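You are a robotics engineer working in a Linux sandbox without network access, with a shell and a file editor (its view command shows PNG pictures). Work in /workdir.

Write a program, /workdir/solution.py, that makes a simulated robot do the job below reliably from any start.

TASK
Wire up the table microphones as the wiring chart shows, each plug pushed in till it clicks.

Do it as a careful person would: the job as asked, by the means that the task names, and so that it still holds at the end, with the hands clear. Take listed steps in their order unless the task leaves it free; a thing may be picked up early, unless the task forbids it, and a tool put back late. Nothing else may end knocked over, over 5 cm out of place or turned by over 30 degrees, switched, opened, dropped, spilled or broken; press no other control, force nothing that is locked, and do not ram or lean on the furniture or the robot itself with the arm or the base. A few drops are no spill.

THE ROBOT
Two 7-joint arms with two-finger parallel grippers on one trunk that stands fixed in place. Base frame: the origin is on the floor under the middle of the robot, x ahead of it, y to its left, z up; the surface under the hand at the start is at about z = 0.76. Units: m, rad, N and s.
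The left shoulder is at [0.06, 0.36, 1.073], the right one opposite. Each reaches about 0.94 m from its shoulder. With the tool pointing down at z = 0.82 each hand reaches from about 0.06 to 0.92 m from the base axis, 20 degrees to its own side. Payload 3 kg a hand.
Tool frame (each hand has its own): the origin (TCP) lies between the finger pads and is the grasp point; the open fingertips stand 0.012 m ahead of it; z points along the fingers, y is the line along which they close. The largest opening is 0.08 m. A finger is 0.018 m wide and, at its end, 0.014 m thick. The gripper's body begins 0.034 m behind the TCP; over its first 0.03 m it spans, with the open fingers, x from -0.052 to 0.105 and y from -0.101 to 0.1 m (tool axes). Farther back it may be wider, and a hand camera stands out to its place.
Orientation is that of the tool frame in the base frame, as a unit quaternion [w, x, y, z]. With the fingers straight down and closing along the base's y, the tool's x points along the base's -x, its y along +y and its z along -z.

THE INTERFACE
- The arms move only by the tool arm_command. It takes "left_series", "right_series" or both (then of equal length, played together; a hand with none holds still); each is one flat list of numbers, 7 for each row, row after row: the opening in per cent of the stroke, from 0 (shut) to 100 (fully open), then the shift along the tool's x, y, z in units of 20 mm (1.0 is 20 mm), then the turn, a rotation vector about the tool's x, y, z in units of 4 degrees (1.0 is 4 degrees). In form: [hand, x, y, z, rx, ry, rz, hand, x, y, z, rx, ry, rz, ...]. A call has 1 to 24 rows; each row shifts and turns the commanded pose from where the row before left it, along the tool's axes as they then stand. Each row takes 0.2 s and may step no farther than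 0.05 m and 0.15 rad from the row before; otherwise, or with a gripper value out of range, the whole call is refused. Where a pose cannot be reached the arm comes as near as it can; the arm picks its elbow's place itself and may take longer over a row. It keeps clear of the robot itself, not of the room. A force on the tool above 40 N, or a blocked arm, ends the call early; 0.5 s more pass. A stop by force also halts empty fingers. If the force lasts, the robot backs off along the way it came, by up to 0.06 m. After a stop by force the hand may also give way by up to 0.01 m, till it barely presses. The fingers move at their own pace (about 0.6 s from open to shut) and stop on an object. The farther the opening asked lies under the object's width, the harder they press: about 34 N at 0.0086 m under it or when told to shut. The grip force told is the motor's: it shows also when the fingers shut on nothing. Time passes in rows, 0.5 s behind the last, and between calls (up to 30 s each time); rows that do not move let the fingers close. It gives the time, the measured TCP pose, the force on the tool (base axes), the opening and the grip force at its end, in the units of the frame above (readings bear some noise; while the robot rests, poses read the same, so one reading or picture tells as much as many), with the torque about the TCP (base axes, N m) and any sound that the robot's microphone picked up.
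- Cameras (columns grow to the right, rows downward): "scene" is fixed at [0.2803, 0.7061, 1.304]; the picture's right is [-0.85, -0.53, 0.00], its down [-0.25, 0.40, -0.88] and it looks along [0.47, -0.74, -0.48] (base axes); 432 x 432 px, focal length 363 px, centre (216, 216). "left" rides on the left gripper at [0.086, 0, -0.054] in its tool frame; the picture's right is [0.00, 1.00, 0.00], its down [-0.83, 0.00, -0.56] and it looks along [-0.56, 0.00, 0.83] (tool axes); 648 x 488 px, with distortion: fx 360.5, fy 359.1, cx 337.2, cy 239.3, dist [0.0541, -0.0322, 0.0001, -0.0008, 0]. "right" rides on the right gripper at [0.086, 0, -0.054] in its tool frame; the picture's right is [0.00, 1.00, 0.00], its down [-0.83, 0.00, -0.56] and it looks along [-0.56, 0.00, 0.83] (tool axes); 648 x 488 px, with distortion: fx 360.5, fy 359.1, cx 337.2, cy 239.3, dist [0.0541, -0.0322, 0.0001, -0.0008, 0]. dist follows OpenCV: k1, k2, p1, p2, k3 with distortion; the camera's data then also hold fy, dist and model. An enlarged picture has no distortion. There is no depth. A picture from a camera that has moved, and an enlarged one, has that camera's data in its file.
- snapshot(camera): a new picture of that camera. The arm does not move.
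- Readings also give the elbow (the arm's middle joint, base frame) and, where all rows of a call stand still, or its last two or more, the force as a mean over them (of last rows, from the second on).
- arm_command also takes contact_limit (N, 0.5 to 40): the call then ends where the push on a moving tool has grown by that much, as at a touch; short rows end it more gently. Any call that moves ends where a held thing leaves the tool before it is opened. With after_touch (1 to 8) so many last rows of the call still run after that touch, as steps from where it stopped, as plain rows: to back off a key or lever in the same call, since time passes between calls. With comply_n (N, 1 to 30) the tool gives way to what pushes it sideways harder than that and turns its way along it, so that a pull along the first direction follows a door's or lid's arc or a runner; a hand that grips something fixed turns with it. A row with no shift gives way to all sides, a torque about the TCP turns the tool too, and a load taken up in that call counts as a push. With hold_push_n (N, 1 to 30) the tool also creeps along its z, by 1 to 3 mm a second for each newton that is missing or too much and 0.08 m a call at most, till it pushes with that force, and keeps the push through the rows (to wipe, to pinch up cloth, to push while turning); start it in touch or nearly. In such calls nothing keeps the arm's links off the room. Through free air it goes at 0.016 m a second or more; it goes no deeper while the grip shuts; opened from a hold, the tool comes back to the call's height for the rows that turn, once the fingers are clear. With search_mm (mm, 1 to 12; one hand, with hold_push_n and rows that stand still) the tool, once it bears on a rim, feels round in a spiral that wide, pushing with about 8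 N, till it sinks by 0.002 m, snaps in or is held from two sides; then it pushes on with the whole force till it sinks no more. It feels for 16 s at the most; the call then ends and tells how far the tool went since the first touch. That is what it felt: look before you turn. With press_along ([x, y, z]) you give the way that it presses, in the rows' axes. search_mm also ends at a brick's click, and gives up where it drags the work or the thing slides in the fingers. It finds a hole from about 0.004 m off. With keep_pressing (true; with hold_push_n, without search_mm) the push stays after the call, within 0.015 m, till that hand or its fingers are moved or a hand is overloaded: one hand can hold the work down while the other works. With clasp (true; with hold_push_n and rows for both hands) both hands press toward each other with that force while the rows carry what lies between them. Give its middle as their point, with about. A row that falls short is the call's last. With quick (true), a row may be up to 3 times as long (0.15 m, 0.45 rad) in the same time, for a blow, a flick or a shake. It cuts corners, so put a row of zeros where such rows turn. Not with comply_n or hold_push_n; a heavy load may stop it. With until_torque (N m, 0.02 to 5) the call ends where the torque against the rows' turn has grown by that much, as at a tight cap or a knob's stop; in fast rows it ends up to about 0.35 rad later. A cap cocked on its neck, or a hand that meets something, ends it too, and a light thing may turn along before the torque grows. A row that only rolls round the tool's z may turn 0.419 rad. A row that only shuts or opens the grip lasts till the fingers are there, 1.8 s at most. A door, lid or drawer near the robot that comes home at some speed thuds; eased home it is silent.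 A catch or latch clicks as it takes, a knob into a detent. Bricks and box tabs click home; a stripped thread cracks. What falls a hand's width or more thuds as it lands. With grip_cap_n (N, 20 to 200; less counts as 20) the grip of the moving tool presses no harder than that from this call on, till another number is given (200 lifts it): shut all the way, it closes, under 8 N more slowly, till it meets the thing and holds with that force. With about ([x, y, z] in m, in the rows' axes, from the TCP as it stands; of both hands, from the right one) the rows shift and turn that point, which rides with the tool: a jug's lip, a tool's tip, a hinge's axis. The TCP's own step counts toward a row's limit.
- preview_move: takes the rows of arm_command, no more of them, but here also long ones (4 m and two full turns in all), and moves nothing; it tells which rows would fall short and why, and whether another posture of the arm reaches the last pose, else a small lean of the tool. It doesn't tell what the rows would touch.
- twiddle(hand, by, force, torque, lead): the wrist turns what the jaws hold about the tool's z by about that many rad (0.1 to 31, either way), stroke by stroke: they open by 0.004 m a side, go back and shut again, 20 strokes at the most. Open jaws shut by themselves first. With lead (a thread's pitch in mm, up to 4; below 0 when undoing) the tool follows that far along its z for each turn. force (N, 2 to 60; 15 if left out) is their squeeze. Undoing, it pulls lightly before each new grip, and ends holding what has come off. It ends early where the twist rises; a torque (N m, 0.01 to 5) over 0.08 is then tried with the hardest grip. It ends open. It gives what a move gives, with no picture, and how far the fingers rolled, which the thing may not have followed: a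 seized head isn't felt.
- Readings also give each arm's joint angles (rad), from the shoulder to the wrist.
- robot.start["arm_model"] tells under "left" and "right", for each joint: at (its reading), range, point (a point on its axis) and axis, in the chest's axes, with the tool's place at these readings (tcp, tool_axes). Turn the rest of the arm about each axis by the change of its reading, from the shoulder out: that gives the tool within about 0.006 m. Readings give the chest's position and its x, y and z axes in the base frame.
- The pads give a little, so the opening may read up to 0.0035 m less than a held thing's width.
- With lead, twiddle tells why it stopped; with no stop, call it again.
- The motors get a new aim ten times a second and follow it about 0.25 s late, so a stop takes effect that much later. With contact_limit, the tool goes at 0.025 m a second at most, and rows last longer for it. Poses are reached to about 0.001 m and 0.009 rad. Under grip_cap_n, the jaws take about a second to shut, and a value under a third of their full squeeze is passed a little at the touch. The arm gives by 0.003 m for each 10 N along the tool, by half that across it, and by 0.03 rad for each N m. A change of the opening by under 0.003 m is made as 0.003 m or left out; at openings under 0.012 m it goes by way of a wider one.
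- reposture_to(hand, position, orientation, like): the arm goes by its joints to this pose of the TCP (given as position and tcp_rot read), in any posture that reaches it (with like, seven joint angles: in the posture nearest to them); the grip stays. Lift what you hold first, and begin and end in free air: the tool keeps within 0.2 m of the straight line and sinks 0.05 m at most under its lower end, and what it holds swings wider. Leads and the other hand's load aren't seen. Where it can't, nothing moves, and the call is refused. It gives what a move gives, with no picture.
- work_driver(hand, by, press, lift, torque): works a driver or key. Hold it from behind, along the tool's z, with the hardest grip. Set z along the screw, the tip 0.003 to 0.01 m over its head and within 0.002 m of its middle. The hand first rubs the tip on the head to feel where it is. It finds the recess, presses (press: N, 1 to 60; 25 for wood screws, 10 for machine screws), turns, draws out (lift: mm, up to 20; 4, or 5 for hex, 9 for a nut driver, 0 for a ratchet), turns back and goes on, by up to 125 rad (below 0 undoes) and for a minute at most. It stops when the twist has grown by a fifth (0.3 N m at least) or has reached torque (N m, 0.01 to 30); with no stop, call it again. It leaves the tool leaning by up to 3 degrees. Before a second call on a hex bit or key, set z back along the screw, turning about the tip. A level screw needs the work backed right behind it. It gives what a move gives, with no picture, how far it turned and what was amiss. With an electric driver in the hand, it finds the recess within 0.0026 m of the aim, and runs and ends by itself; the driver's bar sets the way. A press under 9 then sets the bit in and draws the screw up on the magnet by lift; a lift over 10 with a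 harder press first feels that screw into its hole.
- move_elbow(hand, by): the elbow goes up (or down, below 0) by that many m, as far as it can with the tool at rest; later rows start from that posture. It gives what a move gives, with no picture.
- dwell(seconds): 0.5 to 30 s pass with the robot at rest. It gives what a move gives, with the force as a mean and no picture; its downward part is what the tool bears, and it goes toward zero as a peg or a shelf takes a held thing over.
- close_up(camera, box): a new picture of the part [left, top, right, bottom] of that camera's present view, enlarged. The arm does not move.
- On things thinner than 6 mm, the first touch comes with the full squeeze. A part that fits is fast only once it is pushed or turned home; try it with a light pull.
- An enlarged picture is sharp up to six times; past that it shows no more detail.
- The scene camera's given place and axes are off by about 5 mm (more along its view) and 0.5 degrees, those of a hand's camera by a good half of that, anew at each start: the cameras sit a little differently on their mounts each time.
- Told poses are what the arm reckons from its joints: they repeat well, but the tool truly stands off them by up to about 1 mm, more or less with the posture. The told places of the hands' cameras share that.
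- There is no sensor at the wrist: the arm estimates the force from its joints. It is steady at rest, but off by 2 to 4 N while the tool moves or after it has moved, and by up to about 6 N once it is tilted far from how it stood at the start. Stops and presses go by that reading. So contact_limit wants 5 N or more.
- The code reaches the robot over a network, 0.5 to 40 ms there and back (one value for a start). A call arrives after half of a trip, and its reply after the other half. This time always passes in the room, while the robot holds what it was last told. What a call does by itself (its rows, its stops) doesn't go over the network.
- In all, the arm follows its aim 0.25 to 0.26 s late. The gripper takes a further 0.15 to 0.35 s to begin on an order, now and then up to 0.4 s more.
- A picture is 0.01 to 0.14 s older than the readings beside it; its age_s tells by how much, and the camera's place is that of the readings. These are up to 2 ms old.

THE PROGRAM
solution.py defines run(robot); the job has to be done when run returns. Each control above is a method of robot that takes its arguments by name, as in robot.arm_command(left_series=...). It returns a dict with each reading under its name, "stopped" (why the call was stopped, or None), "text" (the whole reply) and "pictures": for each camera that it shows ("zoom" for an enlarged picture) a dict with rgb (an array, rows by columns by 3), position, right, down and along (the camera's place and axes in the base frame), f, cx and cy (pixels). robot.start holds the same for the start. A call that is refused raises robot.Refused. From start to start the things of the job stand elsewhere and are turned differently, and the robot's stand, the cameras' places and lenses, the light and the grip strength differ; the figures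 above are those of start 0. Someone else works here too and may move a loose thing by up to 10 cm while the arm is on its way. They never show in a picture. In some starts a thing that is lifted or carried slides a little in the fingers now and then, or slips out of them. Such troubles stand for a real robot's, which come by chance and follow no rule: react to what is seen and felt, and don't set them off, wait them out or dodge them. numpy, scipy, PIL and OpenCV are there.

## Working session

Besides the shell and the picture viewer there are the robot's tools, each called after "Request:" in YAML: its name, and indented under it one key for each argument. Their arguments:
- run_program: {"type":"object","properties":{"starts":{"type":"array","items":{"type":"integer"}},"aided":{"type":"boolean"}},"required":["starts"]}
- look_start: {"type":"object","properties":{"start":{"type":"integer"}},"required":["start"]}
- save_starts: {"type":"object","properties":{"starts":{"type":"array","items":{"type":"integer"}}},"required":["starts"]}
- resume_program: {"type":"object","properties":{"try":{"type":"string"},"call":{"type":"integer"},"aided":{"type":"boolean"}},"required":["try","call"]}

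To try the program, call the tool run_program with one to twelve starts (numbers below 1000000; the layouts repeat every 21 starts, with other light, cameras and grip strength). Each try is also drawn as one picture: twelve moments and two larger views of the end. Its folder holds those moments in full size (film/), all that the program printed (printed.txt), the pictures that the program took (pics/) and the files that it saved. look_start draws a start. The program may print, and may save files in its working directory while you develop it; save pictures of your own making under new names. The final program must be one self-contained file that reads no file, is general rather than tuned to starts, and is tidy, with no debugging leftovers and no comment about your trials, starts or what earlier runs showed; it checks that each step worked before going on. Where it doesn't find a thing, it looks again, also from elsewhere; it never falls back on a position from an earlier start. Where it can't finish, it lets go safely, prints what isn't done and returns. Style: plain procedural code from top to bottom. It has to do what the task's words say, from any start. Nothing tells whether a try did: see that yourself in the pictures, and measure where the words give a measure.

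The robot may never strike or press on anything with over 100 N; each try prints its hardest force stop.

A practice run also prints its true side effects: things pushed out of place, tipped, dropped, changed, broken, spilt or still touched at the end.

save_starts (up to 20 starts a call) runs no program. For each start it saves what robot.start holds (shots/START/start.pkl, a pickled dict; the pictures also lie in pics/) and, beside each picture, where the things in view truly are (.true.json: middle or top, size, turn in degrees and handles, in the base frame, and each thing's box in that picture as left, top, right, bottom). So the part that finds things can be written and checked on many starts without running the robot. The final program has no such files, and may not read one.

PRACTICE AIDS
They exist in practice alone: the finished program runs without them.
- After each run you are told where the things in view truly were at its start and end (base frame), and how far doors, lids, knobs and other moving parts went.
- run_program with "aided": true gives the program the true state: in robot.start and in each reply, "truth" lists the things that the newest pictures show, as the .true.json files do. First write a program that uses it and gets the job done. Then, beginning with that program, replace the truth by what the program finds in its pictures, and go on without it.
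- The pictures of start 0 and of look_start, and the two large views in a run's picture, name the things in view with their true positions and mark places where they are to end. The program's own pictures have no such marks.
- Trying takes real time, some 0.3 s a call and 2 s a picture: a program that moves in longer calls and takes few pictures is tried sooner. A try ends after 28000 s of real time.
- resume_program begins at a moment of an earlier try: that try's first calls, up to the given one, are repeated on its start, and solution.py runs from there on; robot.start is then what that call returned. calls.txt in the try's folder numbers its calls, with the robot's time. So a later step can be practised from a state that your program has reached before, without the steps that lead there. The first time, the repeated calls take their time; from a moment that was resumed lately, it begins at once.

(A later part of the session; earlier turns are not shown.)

```bash
cd /workdir; ls; wc -l src/*.py solution.py; df -h . | tail -1; du -sh runs; free -m; nproc
```

```text
__pycache__
dev
old
pics
runs
shots
solution.py
src
start0
v
   153 src/a_base.py
   103 src/b_camera.py
   157 src/c_units.py
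   223 src/d_leads.py
   162 src/e_moves.py
   365 src/f_plug.py
   431 src/g_plan.py
  1646 solution.py
  3240 total
/dev/vda        252G   15G   67G  18% /
13G	runs
               total        used        free      shared  buff/cache   available
Mem:            3984         324        3725          13         117        3660
Swap:              0           0           0
2
```

```bash
cd /workdir; cat src/a_base.py src/b_camera.py src/c_units.py
```

```text
"""Wires up the table microphones.

Headings are in degrees about the vertical (0 is straight ahead).  A hand's tilt is how far its
fingers lean toward its heading; its camera is on the side that it leans away from.
"""
from collections import namedtuple
from itertools import product

import cv2
import numpy as np
from scipy import ndimage
from scipy.optimize import least_squares
from scipy.spatial.distance import cdist
from scipy.spatial.transform import Rotation

TABLE_Z, TABLE_EDGE_X = 0.760, 0.545
UP = np.array([0.0, 0.0, 1.0])
SIDE = {'left': 1, 'right': -1}
SHOULDER = {'left': np.array([0.06, 0.36, 1.073]), 'right': np.array([0.06, -0.36, 1.073])}

state = {}


# ---------------------------------------------------------------- geometry

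def ahead(heading):
    a = np.radians(heading)
    return np.array([np.cos(a), np.sin(a), 0.0])


def leftward(heading):
    return ahead(heading + 90)


def wrap(angle):
    return (angle + 180) % 360 - 180


def heading_of(vector):
    return np.degrees(np.arctan2(vector[1], vector[0]))


def at_height(point, z):
    return np.array([point[0], point[1], z])


def tool_axes(heading, tilt, roll=0.0):
    return Rotation.from_euler('ZXY', [heading, roll, 180 - tilt], degrees=True).as_matrix()


def level_axes(heading):
    return np.column_stack([ahead(heading), leftward(heading), UP])


# ---------------------------------------------------------------- the arms

def call(name, **arguments):
    reply = getattr(state['robot'], name)(**arguments)
    state['now'] = {**state['now'], **reply}
    state['clicked'] |= any(line.startswith('heard') and 'snap' in line for line in reply['text'].split('\n'))
    return reply


def tool_pose(hand):
    w, x, y, z = state['now'][hand + '_tcp_rot']
    return np.array(state['now'][hand + '_position'], float), Rotation.from_quat([x, y, z, w]).as_matrix()


def wrist_middle(hand, point):
    return heading_of(point - SHOULDER[hand]) - 44 * SIDE[hand]


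def wrist_heading(hand, point, heading):
    """The heading, give or take whole turns, that lies nearest the middle of the wrist's range."""
    return wrist_middle(hand, point) + wrap(heading - wrist_middle(hand, point))


def reaches(hand, point, heading, tilt, roll=0.0):
    pointing = tool_axes(heading, tilt, roll)[:, 2]
    wrist = point - 0.207 * pointing - SHOULDER[hand]
    stretch = np.hypot(wrist @ pointing, np.linalg.norm(np.cross(wrist, pointing)) - 0.088)
    return stretch < 0.695 and abs(wrap(heading - wrist_middle(hand, point))) < 158


def stance(hand):
    """Place, heading, tilt and roll of a hand."""
    point, axes = tool_pose(hand)
    heading = heading_of(axes[:, 1]) - 90
    heading = state['heading'][hand] + wrap(heading - state['heading'][hand])
    tilt = np.arctan2(axes[:, 2] @ ahead(heading), -axes[:, 0] @ ahead(heading))
    return point, heading, np.degrees(tilt), np.degrees(np.arcsin(axes[2, 1]))


def row_between(opening, begin, end):
    axes = tool_axes(*begin[1:])
    turn = Rotation.from_matrix(axes.T @ tool_axes(*end[1:])).as_rotvec(degrees=True)
    return [min(opening / 0.0008, 100), *(axes.T @ (end[0] - begin[0]) / 0.02), *(turn / 4)]


def between(begin, end, share):
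    return tuple(a + (b - a) * share for a, b in zip(begin, end))


def play(hand, rows, **options):
    for first in range(0, len(rows), 22):
        series = [float(value) for row in rows[first:first + 22] for value in row]
        reply = call('arm_command', **{hand + '_series': series}, **options)
        state['heading'][hand] = stance(hand)[1]
        if reply['stopped']:
            dbg('   stopped', hand, reply['stopped'][:150], stance(hand))
            break
    return reply


def go(hand, stances, step=0.045, **options):
    """Moves a hand through stances, slowly where it goes down among things; with no roll given, the fingertips are level."""
    way = [stance(hand)]
    for end in stances:
        begin, end = way[-1], (*end, 0.0)[:4]
        turn = np.linalg.norm(np.subtract(end[1:], begin[1:]))
        sinking = min(begin[0][2], TRAVEL_Z) - end[0][2]
        count = max(1, int(np.ceil(max(np.linalg.norm(end[0] - begin[0]) / step, sinking / 0.018, turn / 7.5))))
        way += [between(begin, end, (k + 1) / count) for k in range(count)]
    return play(hand, [row_between(state['opening'][hand], *ends) for ends in zip(way, way[1:])], **options)


def shift(hand, by, step=0.02, **options):
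    point, *angles = stance(hand)
    return go(hand, [(point + by, *angles)], step, **options)


def settle(hand, point, *angles):
    """Corrects the hand till it stands as asked; tells whether it came near."""
    for _ in range(3):
        if np.linalg.norm(stance(hand)[0] - point) > 0.0004:
            go(hand, [(point, *angles)], 0.015)
    return np.linalg.norm(stance(hand)[0] - point) < 0.002


def set_fingers(hand, opening):
    state['opening'][hand] = min(opening, 0.08)
    return play(hand, [[state['opening'][hand] / 0.0008, 0, 0, 0, 0, 0, 0]])


def force_on(hand):
    return np.array(state['now'][hand + '_force'], float)


def start(robot):
    state.update(robot=robot, now=dict(robot.start), heading={hand: 0.0 for hand in SIDE}, working=None,
                 opening={hand: 0.08 for hand in SIDE}, mount={hand: CAMERA_MOUNT for hand in SIDE},
                 wired=[], latched={}, failed=[], tipped=1, snags=0, clicked=False, held=None)
    state['first view'] = {hand: make_view(hand, robot.start['pictures'][hand]) for hand in SIDE}


# ---------------------------------------------------------------- the hand cameras

CAMERA_MOUNT = np.array([0.086, 0.0, -0.054])
PAD_REAR_X, PAD_FRONT_X, PAD_TIP_Z, PAD_TOP_Z, PAD_DEPTH = 0.0112, -0.0055, 0.0086, -0.0073, 0.0081


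def make_view(hand, picture):
    point, axes = tool_pose(hand)
    return {'rgb': picture['rgb'].astype(np.float32), 'tool': (point, axes),
            'origin': point + axes @ state['mount'][hand],
            'axes': np.array([picture['right'], picture['down'], picture['along']], float),
            'focal': np.array([picture['f'], picture.get('fy', picture['f'])]),
            'centre': np.array([picture['cx'], picture['cy']]) - 0.5,
            'dist': np.array(picture.get('dist', np.zeros(5)), float),
            'opening': state['now'][hand + '_opening'], 'hand': hand}


def look(hand):
    return make_view(hand, call('snapshot', camera=hand)['pictures'][hand])


def project(view, points):
    """Pixels of points; those behind the camera or far to its side land outside the picture."""
    local = (points - view['origin']) @ view['axes'].T
    depth = np.maximum(local[..., 2], 1e-4)
    x, y = np.clip(local[..., 0] / depth, -1.3, 1.3), np.clip(local[..., 1] / depth, -1.0, 1.0)
    k1, k2, p1, p2, k3 = view['dist']
    r2 = np.minimum(x * x + y * y, 1.6)
    gain = 1 + r2 * (k1 + r2 * (k2 + r2 * k3))
    bent = np.stack([x * gain + 2 * p1 * x * y + p2 * (r2 + 2 * x * x),
                     y * gain + 2 * p2 * x * y + p1 * (r2 + 2 * y * y)], -1)
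    return view['centre'] + view['focal'] * bent


def sample(image, pixels):
    flat = np.asarray(pixels, np.float32).reshape(-1, 2)
    padded = np.vstack([flat, np.zeros((-len(flat) % 512, 2), np.float32)]).reshape(-1, 512, 2)
    values = cv2.remap(image, padded, None, cv2.INTER_LINEAR, borderMode=cv2.BORDER_REPLICATE)
    return values.reshape((-1,) + image.shape[2:])[:len(flat)].reshape(pixels.shape[:-1] + image.shape[2:])


def blur(image, sigma):
    return cv2.GaussianBlur(np.asarray(image, np.float32), (0, 0), sigma)


def clear_of_fingers(view):
    """1 where the picture shows the room, 0 on its rim and on the hand's own fingers."""
    point, axes = view['tool']
    free = np.zeros(view['rgb'].shape[:2], np.uint8)
    free[2:-2, 2:-2] = 1
    for side in (-1, 1):
        corners = np.array([[x, side * (view['opening'] / 2 + y), z] for x in (-0.011, 0.013)
                            for y, z in ((-0.002, 0.011), (0.016, 0.011), (-0.002, -0.012), (0.03, -0.04), (0.02, -0.01))])
        cv2.fillConvexPoly(free, cv2.convexHull(project(view, point + corners @ axes.T).astype(np.int32)), 0)
    return free.astype(np.float32)


def mount_seen_in(view):
    """Where the camera sits on the hand, from the edges of the finger pads in its picture."""
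    point, axes = view['tool']
    half = view['opening'] / 2
    ends = np.array([edge for s in (-1, 1) for edge in (
        [(PAD_REAR_X, s * (half + PAD_DEPTH), PAD_TOP_Z + 0.002), (PAD_REAR_X - 0.001, s * (half + PAD_DEPTH), PAD_TIP_Z - 0.002)],
        [(PAD_REAR_X - 0.001, s * (half + 0.002), PAD_TIP_Z), (PAD_REAR_X - 0.001, s * (half + 0.007), PAD_TIP_Z)],
        [(PAD_FRONT_X, s * (half + 0.001), PAD_TOP_Z), (PAD_FRONT_X, s * (half + 0.005), PAD_TOP_Z)])])
    share = np.linspace(0, 1, 8)[None, :, None]
    edges = point + (ends[:, :1] * (1 - share) + ends[:, 1:] * share) @ axes.T
    pixels = project(view, edges)
    run = pixels[:, -1] - pixels[:, 0]
    normal = np.stack([-run[:, 1], run[:, 0]], 1) / np.linalg.norm(run, axis=1)[:, None]
    pads = project(view, point + np.repeat([[0, -half - 0.004, 0.002], [0, half + 0.004, 0.002]], 3, 0) @ axes.T)
    normal *= np.sign(((pixels.mean(1) - pads) * normal).sum(1))[:, None]

    image = blur(view['rgb'], 1.0)
    steps = np.arange(-0.0105, 0.0106, 0.00075)
    offsets = np.stack(np.meshgrid(steps, steps, steps), -1).reshape(-1, 3)
    tried = project(view, edges - offsets[:, None, None])
    levels = np.log(image + 8)
    step = sample(levels, tried + 2.5 * normal[:, None]) - sample(levels, tried - 2.5 * normal[:, None])
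    contrast = np.minimum(np.linalg.norm(step, axis=-1), 1.0)
    contrast[:, [0, 3]] = 2 * np.clip(step[:, [0, 3]].mean(-1), 0, 1)
    offset = offsets[np.argmax(contrast.mean((1, 2)) - 0.002 * ((offsets / 0.003) ** 2).sum(1))]

    for span in (5.0, 3.5):
        pixels = project(view, edges - offset)
        across = np.arange(-span, span + 0.01, 0.25)
        profile = sample(image, pixels[:, None] + across[:, None, None] * normal[:, None, None]).mean(2)
        slope = np.linalg.norm(profile[:, 8:] - profile[:, :-8], axis=-1) + 1e-3
        crest = np.maximum(slope - 0.7 * slope.max(1, keepdims=True), 0)
        found = pixels.mean(1) + normal * ((crest * across[4:-4]).sum(1) / crest.sum(1))[:, None]
        weight = np.minimum(slope.max(1) / 15, 1)
        offset = least_squares(lambda x: ((project(view, edges - x).mean(1) - found) * normal).sum(1) * weight,
                               offset, x_scale=1e-3, loss='soft_l1', f_scale=0.7).x
    return axes.T @ (view['origin'] + offset - point)


def calibrate(hand, views):
    """Sets the camera's place on the hand from these pictures, and corrects them too."""
    state['mount'][hand] = np.median([mount_seen_in(view) for view in views], axis=0)
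    for view in views:
        view['origin'] = view['tool'][0] + view['tool'][1] @ state['mount'][hand]


# ---------------------------------------------------------------- units and their sockets

LOW_Z, HIGH_Z = 0.784, 0.840
# Each socket: its colour, how far left of its unit's middle it is, and its height.
STACK_SOCKETS = {'control LINE': ('blue', -0.095, LOW_Z), 'control USB': ('white', -0.010, LOW_Z),
                 'control REC': ('red', 0.085, LOW_Z), 'call box USB': ('white', -0.056, HIGH_Z),
                 'recorder IN': ('red', 0.033, HIGH_Z), 'recorder PHONES': ('red', 0.093, HIGH_Z)}
SEAT_SOCKETS = {'IN': ('blue', 0.032, LOW_Z), 'OUT': ('blue', -0.032, LOW_Z)}
STACK_SIZE, SEAT_SIZE = (0.130, 0.244, 0.114), (0.120, 0.116, 0.0545)
PLATE_HOLE = {'blue': (0.0148, 0.0112), 'white': (0.0134, 0.0058), 'red': (0.0055, 0.0055)}


def colour_level(rgb, colour):
    red, green, blue = np.moveaxis(rgb, -1, 0)
    if colour == 'blue':
        return np.maximum(blue - np.maximum(red, (red + green) / 2), 0)
    if colour == 'red':
        return np.maximum(red - 1.75 * green + 0.25 * blue, 0)
    return np.minimum(np.minimum(red, green), blue)


def plate_pattern(colour, across, up, soft):
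    """How strongly a socket's plate shows its colour at these offsets from its middle."""
    def box(width, height):
        return (np.clip((width / 2 - np.abs(across)) / soft + 0.5, 0, 1)
                * np.clip((height / 2 - np.abs(up)) / soft + 0.5, 0, 1))
    face = 0.65 if colour == 'white' else 0.0
    return face + (1 - face) * box(0.022, 0.017) - box(*PLATE_HOLE[colour])


def plate_map(view, colour, places):
    """How well a plate fits the picture at each of these places."""
    level = blur(colour_level(view['rgb'], colour), 0.8)
    across, up = (a.ravel() for a in np.meshgrid(np.array([-13, -9, -4.5, 0, 4.5, 9, 13]) / 1000,
                                                 np.array([-10.5, -7, -2, 2, 7, 10.5]) / 1000))
    pattern = plate_pattern(colour, across, up, 0.002)
    pattern = (pattern - pattern.mean()) / np.linalg.norm(pattern - pattern.mean())
    middle = project(view, places)
    rise = project(view, places + 0.01 * UP) - middle
    best = np.zeros(places.shape[:-1])
    for heading in (-20, 0, 20):
        side = project(view, places + 0.01 * leftward(heading)) - middle
        values = np.stack([sample(level, middle + 100 * (a * side + u * rise)) for a, u in zip(across, up)], -1)
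        values -= values.mean(-1, keepdims=True)
        best = np.maximum(best, values @ pattern / np.sqrt((values ** 2).sum(-1) + 300))
    return best * sample(clear_of_fingers(view), middle)


def find_plates(views, colour, z=LOW_Z):
    """The empty sockets of a colour at this height, from left to right."""
    x, y = np.meshgrid(np.arange(0.68, 0.92, 0.002), np.arange(-0.80, 0.50, 0.0015), indexing='ij')
    places = np.dstack([x, y, np.full_like(x, z)])
    fit = np.max([plate_map(view, colour, places) for view in views], axis=0)
    peaks = (fit == ndimage.maximum_filter(fit, size=(41, 41))) & (fit > 0.72)
    return sorted(places[peaks], key=lambda place: -place[1])


def make_unit(place, heading, size, sockets):
    return {'place': at_height(place, TABLE_Z), 'heading': heading, 'size': size, 'sockets': sockets}


def unit_of(socket):
    return next(unit for unit in state['units'].values() if socket in unit['sockets'])


def socket_place(unit, name):
    _, left, z = unit['sockets'][name]
    return at_height(unit['place'] + left * leftward(unit['heading']), z)


def find_units(views):
    """The stack of control unit, call box and recorder, and the four seats; None unless all are seen."""
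    blues = find_plates(views, 'blue')
    span = STACK_SOCKETS['control REC'][1] - STACK_SOCKETS['control LINE'][1]
    pairs = [(red, blue) for red in find_plates(views, 'red') for blue in blues
             if red[1] > blue[1] and abs(np.linalg.norm(red - blue) - span) < 0.010]
    if not pairs:
        return None
    rec, line = pairs[0]
    heading = heading_of(rec - line) - 90
    units = {'stack': make_unit(line - STACK_SOCKETS['control LINE'][1] * leftward(heading), heading,
                                STACK_SIZE, STACK_SOCKETS)}
    rest = [blue for blue in blues if blue[1] < line[1]]
    while len(rest) > 1:
        left = rest.pop(0)
        if abs(np.linalg.norm(left - rest[0]) - 2 * SEAT_SOCKETS['IN'][1]) < 0.011:
            right, name = rest.pop(0), f'seat {len(units)}'
            units[name] = make_unit((left + right) / 2, heading_of(left - right) - 90, SEAT_SIZE,
                                    {f'{name} {port}': socket for port, socket in SEAT_SOCKETS.items()})
    return units if len(units) == 5 else None


def follow_unit(view, socket):
    """Shifts a unit that has been moved to where a picture shows this socket of it."""
    unit = unit_of(socket)
    colour, left, z = unit['sockets'][socket]
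    others = project(view, np.array([socket_place(other, name) for other in state['units'].values()
                                     for name in other['sockets'] if name != socket]))
    shifts = [plate - socket_place(unit, socket) for plate in find_plates([view], colour, z)
              if np.linalg.norm(others - project(view, plate), axis=1).min() > 12]
    shifts = [shift for shift in shifts if np.linalg.norm(shift) < 0.12]
    if shifts:
        twin_on_right = any((kind, height) == (colour, z) and offset < left for kind, offset, height in unit['sockets'].values())
        unit['place'] = unit['place'] + shifts[0 if twin_on_right else -1]
        dbg('  FOLLOW', socket, shifts)


def plate_ray(view, unit, name, within=0.007):
    """The direction in which the picture shows a socket's middle, or None."""
    colour, place, left = unit['sockets'][name][0], socket_place(unit, name), leftward(unit['heading'])
    grain, reach = 0.00025, int(within / 0.00025)
    across, up = np.meshgrid(np.arange(-54 - reach, 55 + reach) * grain, np.arange(-42 - reach, 43 + reach) * grain)
    pixels = project(view, place + across[..., None] * left + up[..., None] * UP)
    if sample(clear_of_fingers(view), pixels[reach:-reach, reach:-reach]).min() < 0.5:
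        return None
    pattern = plate_pattern(colour, across, up, 0.0008)[reach:-reach, reach:-reach]
    fit = cv2.matchTemplate(sample(colour_level(view['rgb'], colour), pixels), pattern.astype(np.float32),
                            cv2.TM_CCOEFF_NORMED)
    if fit.max() < 0.7:
        return None
    crest = np.maximum(fit - fit.max() + 0.03, 0)
    row, column = np.array(ndimage.center_of_mass(crest)) - reach
    ray = place + grain * (column * left + row * UP) - view['origin']
    return ray / np.linalg.norm(ray)


def fit_unit(unit, views):
    """Moves a unit to where the pictures show its sockets; returns the sightings."""
    def misses(x, sightings):
        trial = {**unit, 'place': at_height(x, TABLE_Z), 'heading': 1000 * x[2]}
        offsets = [np.cross(socket_place(trial, name) + x[3] * UP - view['origin'], ray) for name, view, ray in sightings]
        return 1000 * np.append(np.ravel(offsets), 0.5 * x[3])

    for _ in range(2):
        sightings = [(name, view, plate_ray(view, unit, name)) for name in unit['sockets'] for view in views]
        sightings = [sighting for sighting in sightings if sighting[2] is not None]
        if len({name for name, _, _ in sightings}) < 2:
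            break
        x = least_squares(misses, [*unit['place'][:2], unit['heading'] / 1000, 0], args=(sightings,),
                          x_scale=1e-3, loss='soft_l1').x
        unit.update(place=at_height(x, TABLE_Z), heading=1000 * x[2], rise=x[3])
    return sightings


def face_heading(view, unit):
    """A unit's heading, from the edge that its light face makes with the table."""
    turn, back, left = np.meshgrid(np.arange(-15, 15.1, 0.25), np.arange(-0.008, 0.0081, 0.0004),
                                   np.linspace(-0.45, 0.45, 40) * unit['size'][1], indexing='ij')
    heading = np.radians(unit['heading'] + turn)
    edge = (unit['place'] + back[..., None] * ahead(unit['heading'])
            + left[..., None] * np.stack([-np.sin(heading), np.cos(heading), 0 * heading], -1))
    level = np.log(blur(colour_level(view['rgb'], 'white'), 1.0) + 20)
    above, below = project(view, edge + 0.001 * UP), project(view, edge - 0.001 * UP)
    step = np.clip(sample(level, above) - sample(level, below), 0, 1) * sample(clear_of_fingers(view), below)
    return unit['heading'] + turn.flat[step.mean(-1).argmax() * turn.shape[-1]]
```

```bash
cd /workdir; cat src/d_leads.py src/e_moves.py
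```

```text
# ---------------------------------------------------------------- plugs and cords

PLUG_Z, CORD_LENGTH, LEAD_SPAN = 0.7665, 0.284, 0.322
BODY_LENGTH, BODY_HEIGHT, BOOT_LENGTH, BOOT_WIDTH = 0.026, 0.013, 0.010, 0.009
BODY_WIDTH = {'blue': 0.016, 'white': 0.016, 'red': 0.013}
TIP_LENGTH = {'blue': 0.013, 'white': 0.009, 'red': 0.014}
FULL_LEVEL = {'blue': 60.0, 'white': 110.0, 'red': 60.0}
MAP_CORNER, MAP_END, MAP_GRAIN = np.array([0.48, -1.0]), np.array([0.92, 0.80]), 0.001


def plug_in(socket, short_by=0.0):
    """The plug as it stands in a socket."""
    unit = unit_of(socket)
    return {'colour': unit['sockets'][socket][0], 'heading': unit['heading'], 'socket': socket,
            'place': socket_place(unit, socket) - (BODY_LENGTH / 2 + short_by) * ahead(unit['heading'])}


def boot_end(plug):
    return plug['place'] - (BODY_LENGTH / 2 + BOOT_LENGTH) * ahead(plug['heading'])


def obstacles():
    """The units and the plugs in them as boxes: middle, axes and half sizes."""
    boxes = [(unit['place'] + unit['size'][0] / 2 * ahead(unit['heading']), level_axes(unit['heading']),
              np.array(unit['size']) * [0.5, 0.5, 1]) for unit in state['units'].values()]
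    for plug in map(plug_in, state['wired']):
        boxes.append((plug['place'] - BOOT_LENGTH / 2 * ahead(plug['heading']), level_axes(plug['heading']),
                      np.array([0.020, 0.012, 0.009])))
    return boxes


def box_corners(half):
    return np.array([[x, y, z] for x in (-1, 1) for y in (-1, 1) for z in (-1, 1)]) * half


def mark_colours(view):
    """Adds to a picture from above how much each colour stands out in narrow things on the table."""
    view['free'] = clear_of_fingers(view)
    for middle, axes, half in obstacles():
        corners = middle + box_corners(half) @ axes.T
        corners[:, 2] = np.maximum(corners[:, 2], TABLE_Z + 0.012)
        if abs(middle[1] - view['origin'][1]) < 0.5:
            cv2.fillConvexPoly(view['free'], cv2.convexHull(project(view, corners).astype(np.int32)), 0)
    for colour, full in FULL_LEVEL.items():
        level = blur(colour_level(view['rgb'], colour), 0.7)
        view[colour] = cv2.morphologyEx(level, cv2.MORPH_TOPHAT, np.ones((41, 41), np.uint8)) / full
    return view


def map_table(views):
    """Maps from above of how strongly the nearest picture shows each colour, and of the wide things among them.

    The lamps' reflections are white too, but they move with the camera: white has to show in two pictures.
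    """
    x, y = np.meshgrid(*(np.arange(a, b, MAP_GRAIN) for a, b in zip(MAP_CORNER, MAP_END)), indexing='ij')
    places = np.dstack([x, y, np.full_like(x, PLUG_Z - 0.002)])
    pixels = [project(view, places) for view in views]
    distances = [np.where(sample(view['free'], seen) > 0.99, np.linalg.norm(places - view['origin'], axis=-1), 9)
                 for view, seen in zip(views, pixels)]
    order = np.argsort(distances + [0 * x + 5], axis=0)[:2]
    table = {'unseen': np.float32(order[0] == len(views))}
    for colour in FULL_LEVEL:
        levels = np.array([sample(view[colour], seen) for view, seen in zip(views, pixels)] + [0 * x], np.float32)
        first, second = np.take_along_axis(levels, order, 0)
        table[colour] = np.where(order[1] < len(views), np.minimum(first, second), first) if colour == 'white' else first
        table['wide', colour] = cv2.morphologyEx(table[colour], cv2.MORPH_OPEN,
                                                 cv2.getStructuringElement(cv2.MORPH_ELLIPSE, (9, 9)))
    table['cords'] = np.minimum(np.max([table[colour] for colour in FULL_LEVEL], axis=0), 1)
    table['plugs'] = np.minimum(np.max([table['wide', colour] for colour in FULL_LEVEL], axis=0), 1)
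    return table


def map_at(layer, places):
    return sample(state['table'][layer], (places[..., 1::-1] - MAP_CORNER[::-1]) / MAP_GRAIN)


def plug_pattern(colour):
    """Points round a plug, along it and across, and how much of its colour each should show."""
    along, across = (a.ravel() for a in np.meshgrid(np.arange(-0.039, 0.034, 0.002), np.arange(-0.014, 0.0141, 0.002)))
    width = np.select([along > BODY_LENGTH / 2, along > -BODY_LENGTH / 2, along > -BODY_LENGTH / 2 - BOOT_LENGTH],
                      [-1, BODY_WIDTH[colour] + 0.001, 0.008], 0.005)
    shown = np.clip((width / 2 - np.abs(across)) / 0.003 + 0.5, 0, 1)
    if colour == 'white':
        shown[(along > BODY_LENGTH / 2) & (along < BODY_LENGTH / 2 + TIP_LENGTH[colour]) & (np.abs(across) < 0.007)] = 0.5
    return along, across, (shown - shown.mean()) / np.linalg.norm(shown - shown.mean())


def find_plugs(colour):
    """What looks like a plug of this colour on the table, best seen first."""
    along, across, pattern = plug_pattern(colour)

    def best_fit(place, heading, shifts, turns):
        x, y, turn = (a.reshape(-1, 1) for a in np.meshgrid(place[0] + shifts, place[1] + shifts, heading + turns))
        cos, sin = np.cos(np.radians(turn)), np.sin(np.radians(turn))
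        values = map_at(colour, np.stack([x + along * cos - across * sin, y + along * sin + across * cos], -1))
        values -= values.mean(1, keepdims=True)
        fit = values @ pattern / np.sqrt((values ** 2).sum(1) + 0.004 * len(pattern))
        return (x.flat[fit.argmax()], y.flat[fit.argmax()]), turn.flat[fit.argmax()], fit.max()

    wide = blur(state['table']['wide', colour], 4)
    wide[:int((TABLE_EDGE_X - 0.015 - MAP_CORNER[0]) / MAP_GRAIN)] = 0
    found = []
    for cell in np.argwhere((wide == ndimage.maximum_filter(wide, 13)) & (wide > 0.25)):
        place, heading, fit = best_fit(MAP_CORNER + MAP_GRAIN * cell, 0, np.arange(-0.009, 0.01, 0.003), np.arange(0, 360, 10))
        if fit > 0.55:
            place, heading, fit = best_fit(place, heading, np.arange(-0.003, 0.0031, 0.00075), np.arange(-9, 10, 1.5))
            found.append({'colour': colour, 'place': at_height(place, PLUG_Z), 'heading': wrap(heading), 'fit': fit})
    plugs = []
    for plug in sorted(found, key=lambda plug: -plug['fit']):
        if plug['fit'] > 0.65 and all(np.linalg.norm(plug['place'] - other['place']) > 0.015 for other in plugs):
            plugs.append(plug)
    return plugs[:12]


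def follow_cord(plug):
    """The likeliest ways of the cord that leaves a plug: for each length near a cord's, points, last headings and costs."""
    step, turns = 0.005, np.arange(-24, 25, 6)
    ways, headings, costs = boot_end(plug)[None, None, :2], np.array([plug['heading'] + 180.0]), np.zeros(1)
    ends = []
    for length in np.arange(step, CORD_LENGTH + 0.03, step):
        parent, turn = np.repeat(np.arange(len(costs)), len(turns)), np.tile(turns, len(costs))
        headings = headings[parent] + turn
        points = ways[parent, -1] + step * np.column_stack([np.cos(np.radians(headings)), np.sin(np.radians(headings))])
        # A cord that leaves a socket hangs in the air at first, and shows a little off its place.
        unsure = 'socket' in plug and length < 0.03
        costs = costs[parent] + (turn / 20) ** 2 + np.clip(1 - map_at(plug['colour'], points), 0, 0.1 if unsure else 1)
        order = np.argsort(costs)
        cells = np.round(points[order] / 0.002) @ [1e3, 1e6] + headings[order] % 360 // 12
        keep = order[np.sort(np.unique(cells, return_index=True)[1])[:900]]
        ways, headings, costs = np.concatenate([ways[parent[keep]], points[keep, None]], 1), headings[keep], costs[keep]
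        if length > CORD_LENGTH - 0.03:
            ends.append((ways, headings, costs + ((length - CORD_LENGTH) / 0.008) ** 2))
    return ends


def best_way(cord, other=None):
    """The cost and the points of a cord's likeliest way, to another plug if one is given."""
    best = (np.inf, None)
    for ways, headings, costs in cord:
        if other:
            costs = (costs + np.linalg.norm(ways[:, -1] - boot_end(other)[:2], axis=1) / 0.002
                     + (wrap(headings - other['heading']) / 20) ** 2)
        if costs.min() < best[0]:
            best = (costs.min(), ways[costs.argmin()])
    return best


def pairings(plugs, costs, limit):
    """All ways to pair off these plugs, with their cost; two plugs that are left over cost as much as the limit."""
    if not plugs:
        return [(0.0, [])]
    first, *rest = plugs
    ways = [(cost + limit / 2, pairs) for cost, pairs in pairings(rest, costs, limit)]
    for other in rest:
        if costs[first, other] < limit:
            ways += [(cost + costs[first, other], pairs + [(first, other)])
                     for cost, pairs in pairings([plug for plug in rest if plug != other], costs, limit)]
    return ways


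def find_leads(colour, socket=None, limit=36):
    """The leads of a colour from the far left to the near right, one that hangs from this socket first.

    Each has its two plugs, its cord's points, and by how much this pairing beats any other.
    """
    plugs = ([plug_in(socket)] if socket else []) + find_plugs(colour)
    cords = [follow_cord(plug) for plug in plugs]
    ways = [[best_way(cord, plug) for plug in plugs] for cord in cords]
    costs = np.array([[cost for cost, _ in row] for row in ways]).reshape(len(plugs), len(plugs))
    doubt = np.array([40 * max(0.85 - plug.get('fit', 1), 0) for plug in plugs])
    costs = np.minimum(costs, costs.T) + doubt + doubt[:, None]
    (least, pairs), *others = sorted(pairings(list(range(len(plugs))), costs, limit))
    leads = [{'plugs': (plugs[a], plugs[b]), 'cord': min(ways[a][b], ways[b][a], key=lambda way: way[0])[1],
              'margin': next(cost for cost, rival in others if (a, b) not in rival) - least, 'cost': costs[a, b]}
             for a, b in pairs]
    return sorted(leads, key=lambda lead: ('socket' not in lead['plugs'][0], -lead['cord'].sum(1).mean()))


def half_seen_leads(colour, socket=None):
    """The likeliest lead of which only one plug shows; the other one is taken to lie where its cord ends."""
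    leads = []
    for plug in [plug_in(socket)] if socket else find_plugs(colour):
        cost, cord = best_way(follow_cord(plug))
        heading = heading_of(cord[-1] - cord[-2])
        place = at_height(cord[-1], PLUG_Z) + (BOOT_LENGTH + BODY_LENGTH / 2) * ahead(heading)
        if cost < 45 and place[0] > TABLE_EDGE_X:
            leads.append({'plugs': (plug, {'colour': colour, 'place': place, 'heading': heading, 'guessed': True}),
                          'cord': cord, 'margin': 0.0, 'cost': cost})
    return sorted(leads, key=lambda lead: lead['cost'])[:1]


def fit_plug(view, plug, spans):
    """Moves a plug till its outline fits a close picture.

    Spans: how far it may be off along, across and up (m), in heading and in pitch (degrees).
    """
    corners = box_corners(np.array([BODY_LENGTH, BODY_WIDTH[plug['colour']], BODY_HEIGHT]) / 2)
    axes, chance = level_axes(plug['heading']), np.random.default_rng(0)

    def outlines(changes):
        turns = Rotation.from_euler('ZY', changes[:, 3:] * [1, -1], degrees=True).as_matrix()
        return project(view, plug['place'] + (changes[:, None, :3] + corners @ turns.transpose(0, 2, 1)) @ axes.T)

    level = blur(colour_level(view['rgb'], plug['colour']), 1.0)
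    near = project(view, plug['place'] + chance.uniform(-0.012, 0.012, (400, 3)) * [1, 1, 0])
    level = np.minimum(level / max(0.8 * np.percentile(sample(level, near), 85), 0.5 * FULL_LEVEL[plug['colour']]), 1)
    best, spans = np.zeros(5), np.array(spans, float)
    for shrink, reach in ((1, 5.0), (0.5, 3.5), (0.25, 2.5), (0.15, 2.0), (0.08, 2.0)):
        changes = np.clip(best + shrink * spans * chance.uniform(-1, 1, (2000, 5)), -spans, spans)
        hull = cv2.convexHull(outlines(best[None])[0].astype(np.float32), returnPoints=False).ravel()
        begin = outlines(changes)[:, hull]
        run = np.roll(begin, -1, 1) - begin
        length = np.linalg.norm(run, axis=-1)
        outward = (np.stack([run[..., 1], -run[..., 0]], -1) / length[..., None])[:, :, None]
        edge = begin[:, :, None] + run[:, :, None] * np.linspace(0.06, 0.94, 9)[:, None]
        soft = blur(level, reach / 2.5)
        step = (sample(soft, edge - reach * outward) - sample(soft, edge + reach * outward)).mean(-1)
        fit = (step * length).sum(1) / length.sum(1)
        best = changes[np.argsort(-fit)[:15]].mean(0)
    return {**plug, 'place': plug['place'] + axes @ best[:3], 'heading': plug['heading'] + best[3],
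            'pitch': best[4], 'fit': fit.max()}


# ---------------------------------------------------------------- moving and looking

TRAVEL_Z, OVER_LOOPS_Z, CARRY_Z = 0.90, 0.882, 0.82
PLAIN_POSTURE = [0.0, -0.5, 0.0, 2.7, 0.0, 0.95, 0.0]
# Points on a hand in its tool frame: fingers, body, the nose on its front and the camera behind.
HAND_OUTLINE = np.array(
    [(x, y, z) for x in (-0.009, 0.009) for y, z in ((-0.045, -0.025), (-0.028, 0.012), (0, 0.012), (0.028, 0.012), (0.045, -0.025))]
    + [(x, y, z) for y in np.linspace(-0.101, 0.101, 15) for x, z in (
        (-0.03, -0.07), (-0.017, -0.034), (-0.006, -0.034), (0.006, -0.034), (0.017, -0.034), (0.0215, -0.046), (0.026, -0.058), (0.03, -0.07))]
    + [(-0.052, y, -0.046) for y in (-0.01, 0.01)]
    + [(x, y, z) for y in (-0.02, 0, 0.02) for x, z in ((0.08, -0.034), (0.105, -0.064), (0.06, -0.06))])
# Where along the table each hand stops to look at the units.
UNIT_STATIONS = {'right': (-0.52, -0.25), 'left': (0.0, 0.26)}
# How far to each side of the row's middle a plug may be laid.
TABLE_SPAN = {'left': 0.73, 'right': -0.68}


def hand_room(point, *angles):
    """The least distance between a hand in this stance and the obstacles; below 0 where they overlap."""
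    outline = point + HAND_OUTLINE @ tool_axes(*angles).T
    middles, axes, halves = state['obstacles']
    outside = np.abs((outline - middles[:, None]) @ axes) - halves[:, None]
    return (np.linalg.norm(np.maximum(outside, 0), axis=-1) + np.minimum(outside.max(-1), 0)).min()


def way_room(stances):
    return min(hand_room(*between(*ends, share)) for ends in zip(stances, stances[1:]) for share in np.linspace(0, 1, 16))


def note_obstacles():
    state['obstacles'] = [np.array(column) for column in zip(*obstacles())]


def table_end(hand):
    return np.mean([unit['first place'][1] for unit in state['units'].values()]) + TABLE_SPAN[hand]


def withdraw(hand, **options):
    """Lifts a hand straight up, its fingers as they are, till it is over all cords."""
    return shift(hand, max(TRAVEL_Z - stance(hand)[0][2], 0.01) * UP, 0.025, **options)


def travel(hand, point, heading, tilt, roll=0.0):
    """Takes an empty hand to a stance, over the top of whatever is between; tells whether it met nothing."""
    if state['working'] not in (None, hand):
        park(state['working'])
    state['working'] = hand
    here = stance(hand)
    there = (point, wrist_heading(hand, point, heading), tilt, roll)
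    level = max(TRAVEL_Z, min(here[0][2], point[2]))
    stances = [there]
    if here[0][2] < level - 0.005:
        stances.insert(0, (at_height(here[0], level), *here[1:]))
    if point[2] < level - 0.005:
        stances.insert(-1, (at_height(point, level), *there[1:]))
    if not go(hand, stances)['stopped']:
        return True
    state['snags'] += 1
    set_fingers(hand, 0.012)
    withdraw(hand, contact_limit=12)
    return False


def wound_up(hand):
    return abs(state['now'][hand + '_joint angles'][2]) > 0.7


def park(hand):
    """Takes a hand out of the way, and unwinds its arm if the joints have crept round."""
    state['working'] = None
    travel(hand, np.array([0.40, 0.38 * SIDE[hand], 1.0]), 0, 0)
    state['working'] = None
    if wound_up(hand):
        dbg('  UNWIND', hand, state['now'][hand + '_joint angles'])
        try:
            call('reposture_to', hand=hand, position=state['now'][hand + '_position'],
                 orientation=state['now'][hand + '_tcp_rot'], like=PLAIN_POSTURE)
        except state['robot'].Refused as refusal:
            print('The arm stays as it is:', refusal)


def survey_units():
    """Finds all units; where one is missed, looks again from other places."""
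    views = []
    park('left')
    for x, z, aside in ((0.62, 0.925, 0.0), (0.58, 0.95, 0.10), (0.65, 0.91, -0.10)):
        for hand, stops in UNIT_STATIONS.items():
            seen = []
            for y in stops:
                travel(hand, np.array([x, y + aside, z]), 0, 22)
                seen.append(look(hand))
            calibrate(hand, seen + [state['first view'][hand]])
            views += seen
        state['units'] = find_units(views)
        if state['units']:
            for unit in state['units'].values():
                fit_unit(unit, views)
                unit['first place'] = unit['place']
            note_obstacles()
            for view in views: dbg_keep(view, 'unit')
            return True
    return False


def scan_table(hands, aside=0.0):
    """Maps the table in front of these hands."""
    views = []
    for hand in sorted(hands, key=lambda hand: hand != state['working']):
        state['opening'][hand] = 0.08
        last = table_end(hand) - 0.17 * SIDE[hand]
        stops = sorted(np.linspace(0, last, 1 + int(np.ceil(abs(last) / 0.205))), reverse=True)
        for y in stops if stance(hand)[0][1] > np.mean(stops) else stops[::-1]:
            travel(hand, np.array([0.655, y + aside * SIDE[hand], 1.0]), 0, -18)
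            view = look(hand)
            dbg_keep(view, 'over')
            views.append(mark_colours(view))
        if wound_up(hand):
            park(hand)
            state['working'] = hand
    state['table'] = map_table(views)


def measure_socket(hand, socket):
    """Looks at a socket from close by and moves its unit to what is seen; tells whether it was found."""
    unit = unit_of(socket)
    for back, aside in ((0.05, 0.0), (0.07, 0.02), (0.06, -0.03), (0.05, 0.04)):
        if aside < 0:
            travel(hand, np.array([0.60, socket_place(unit, socket)[1], 0.94]), 0, 22)
            follow_unit(look(hand), socket)
        travel(hand, socket_place(unit, socket) + level_axes(unit['heading']) @ [-back, aside, 0.07], unit['heading'], 20)
        view = look(hand)
        dbg_keep(view, 'socket')
        ray = plate_ray(view, unit, socket, 0.022)
        if ray is not None:
            was = dict(unit)
            for _ in range(2):
                mouth = view['origin'] + ray * (unit['sockets'][socket][2] - view['origin'][2]) / ray[2]
                unit['place'] = unit['place'] + mouth - socket_place(unit, socket)
                unit['heading'] = face_heading(view, unit)
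                unit['place'] = unit['place'] + mouth - socket_place(unit, socket)
                finer = plate_ray(view, unit, socket, 0.004)
                ray = ray if finer is None else finer
            note_obstacles()
            dbg('  socket', socket, hand, 'moved', 1000 * (mouth - socket_place(was, socket))[:2], 'turned', unit['heading'] - was['heading'])
            return True
    return False


def check_sockets():
    """Looks along the units, and strikes the sockets that show empty off the wired ones."""
    for hand in sorted(SIDE, key=lambda hand: hand != state['working']):
        for y in UNIT_STATIONS[hand][::-1]:
            travel(hand, np.array([0.62, y, 0.925]), 0, 22)
            view = look(hand)
            dbg_keep(view, 'end')
            for socket in state['wired'][:]:
                if abs(plug_in(socket)['place'][1] - y) < 0.2 and plate_ray(view, unit_of(socket), socket) is not None:
                    dbg('EMPTY', socket)
                    state['wired'].remove(socket)
    note_obstacles()
```

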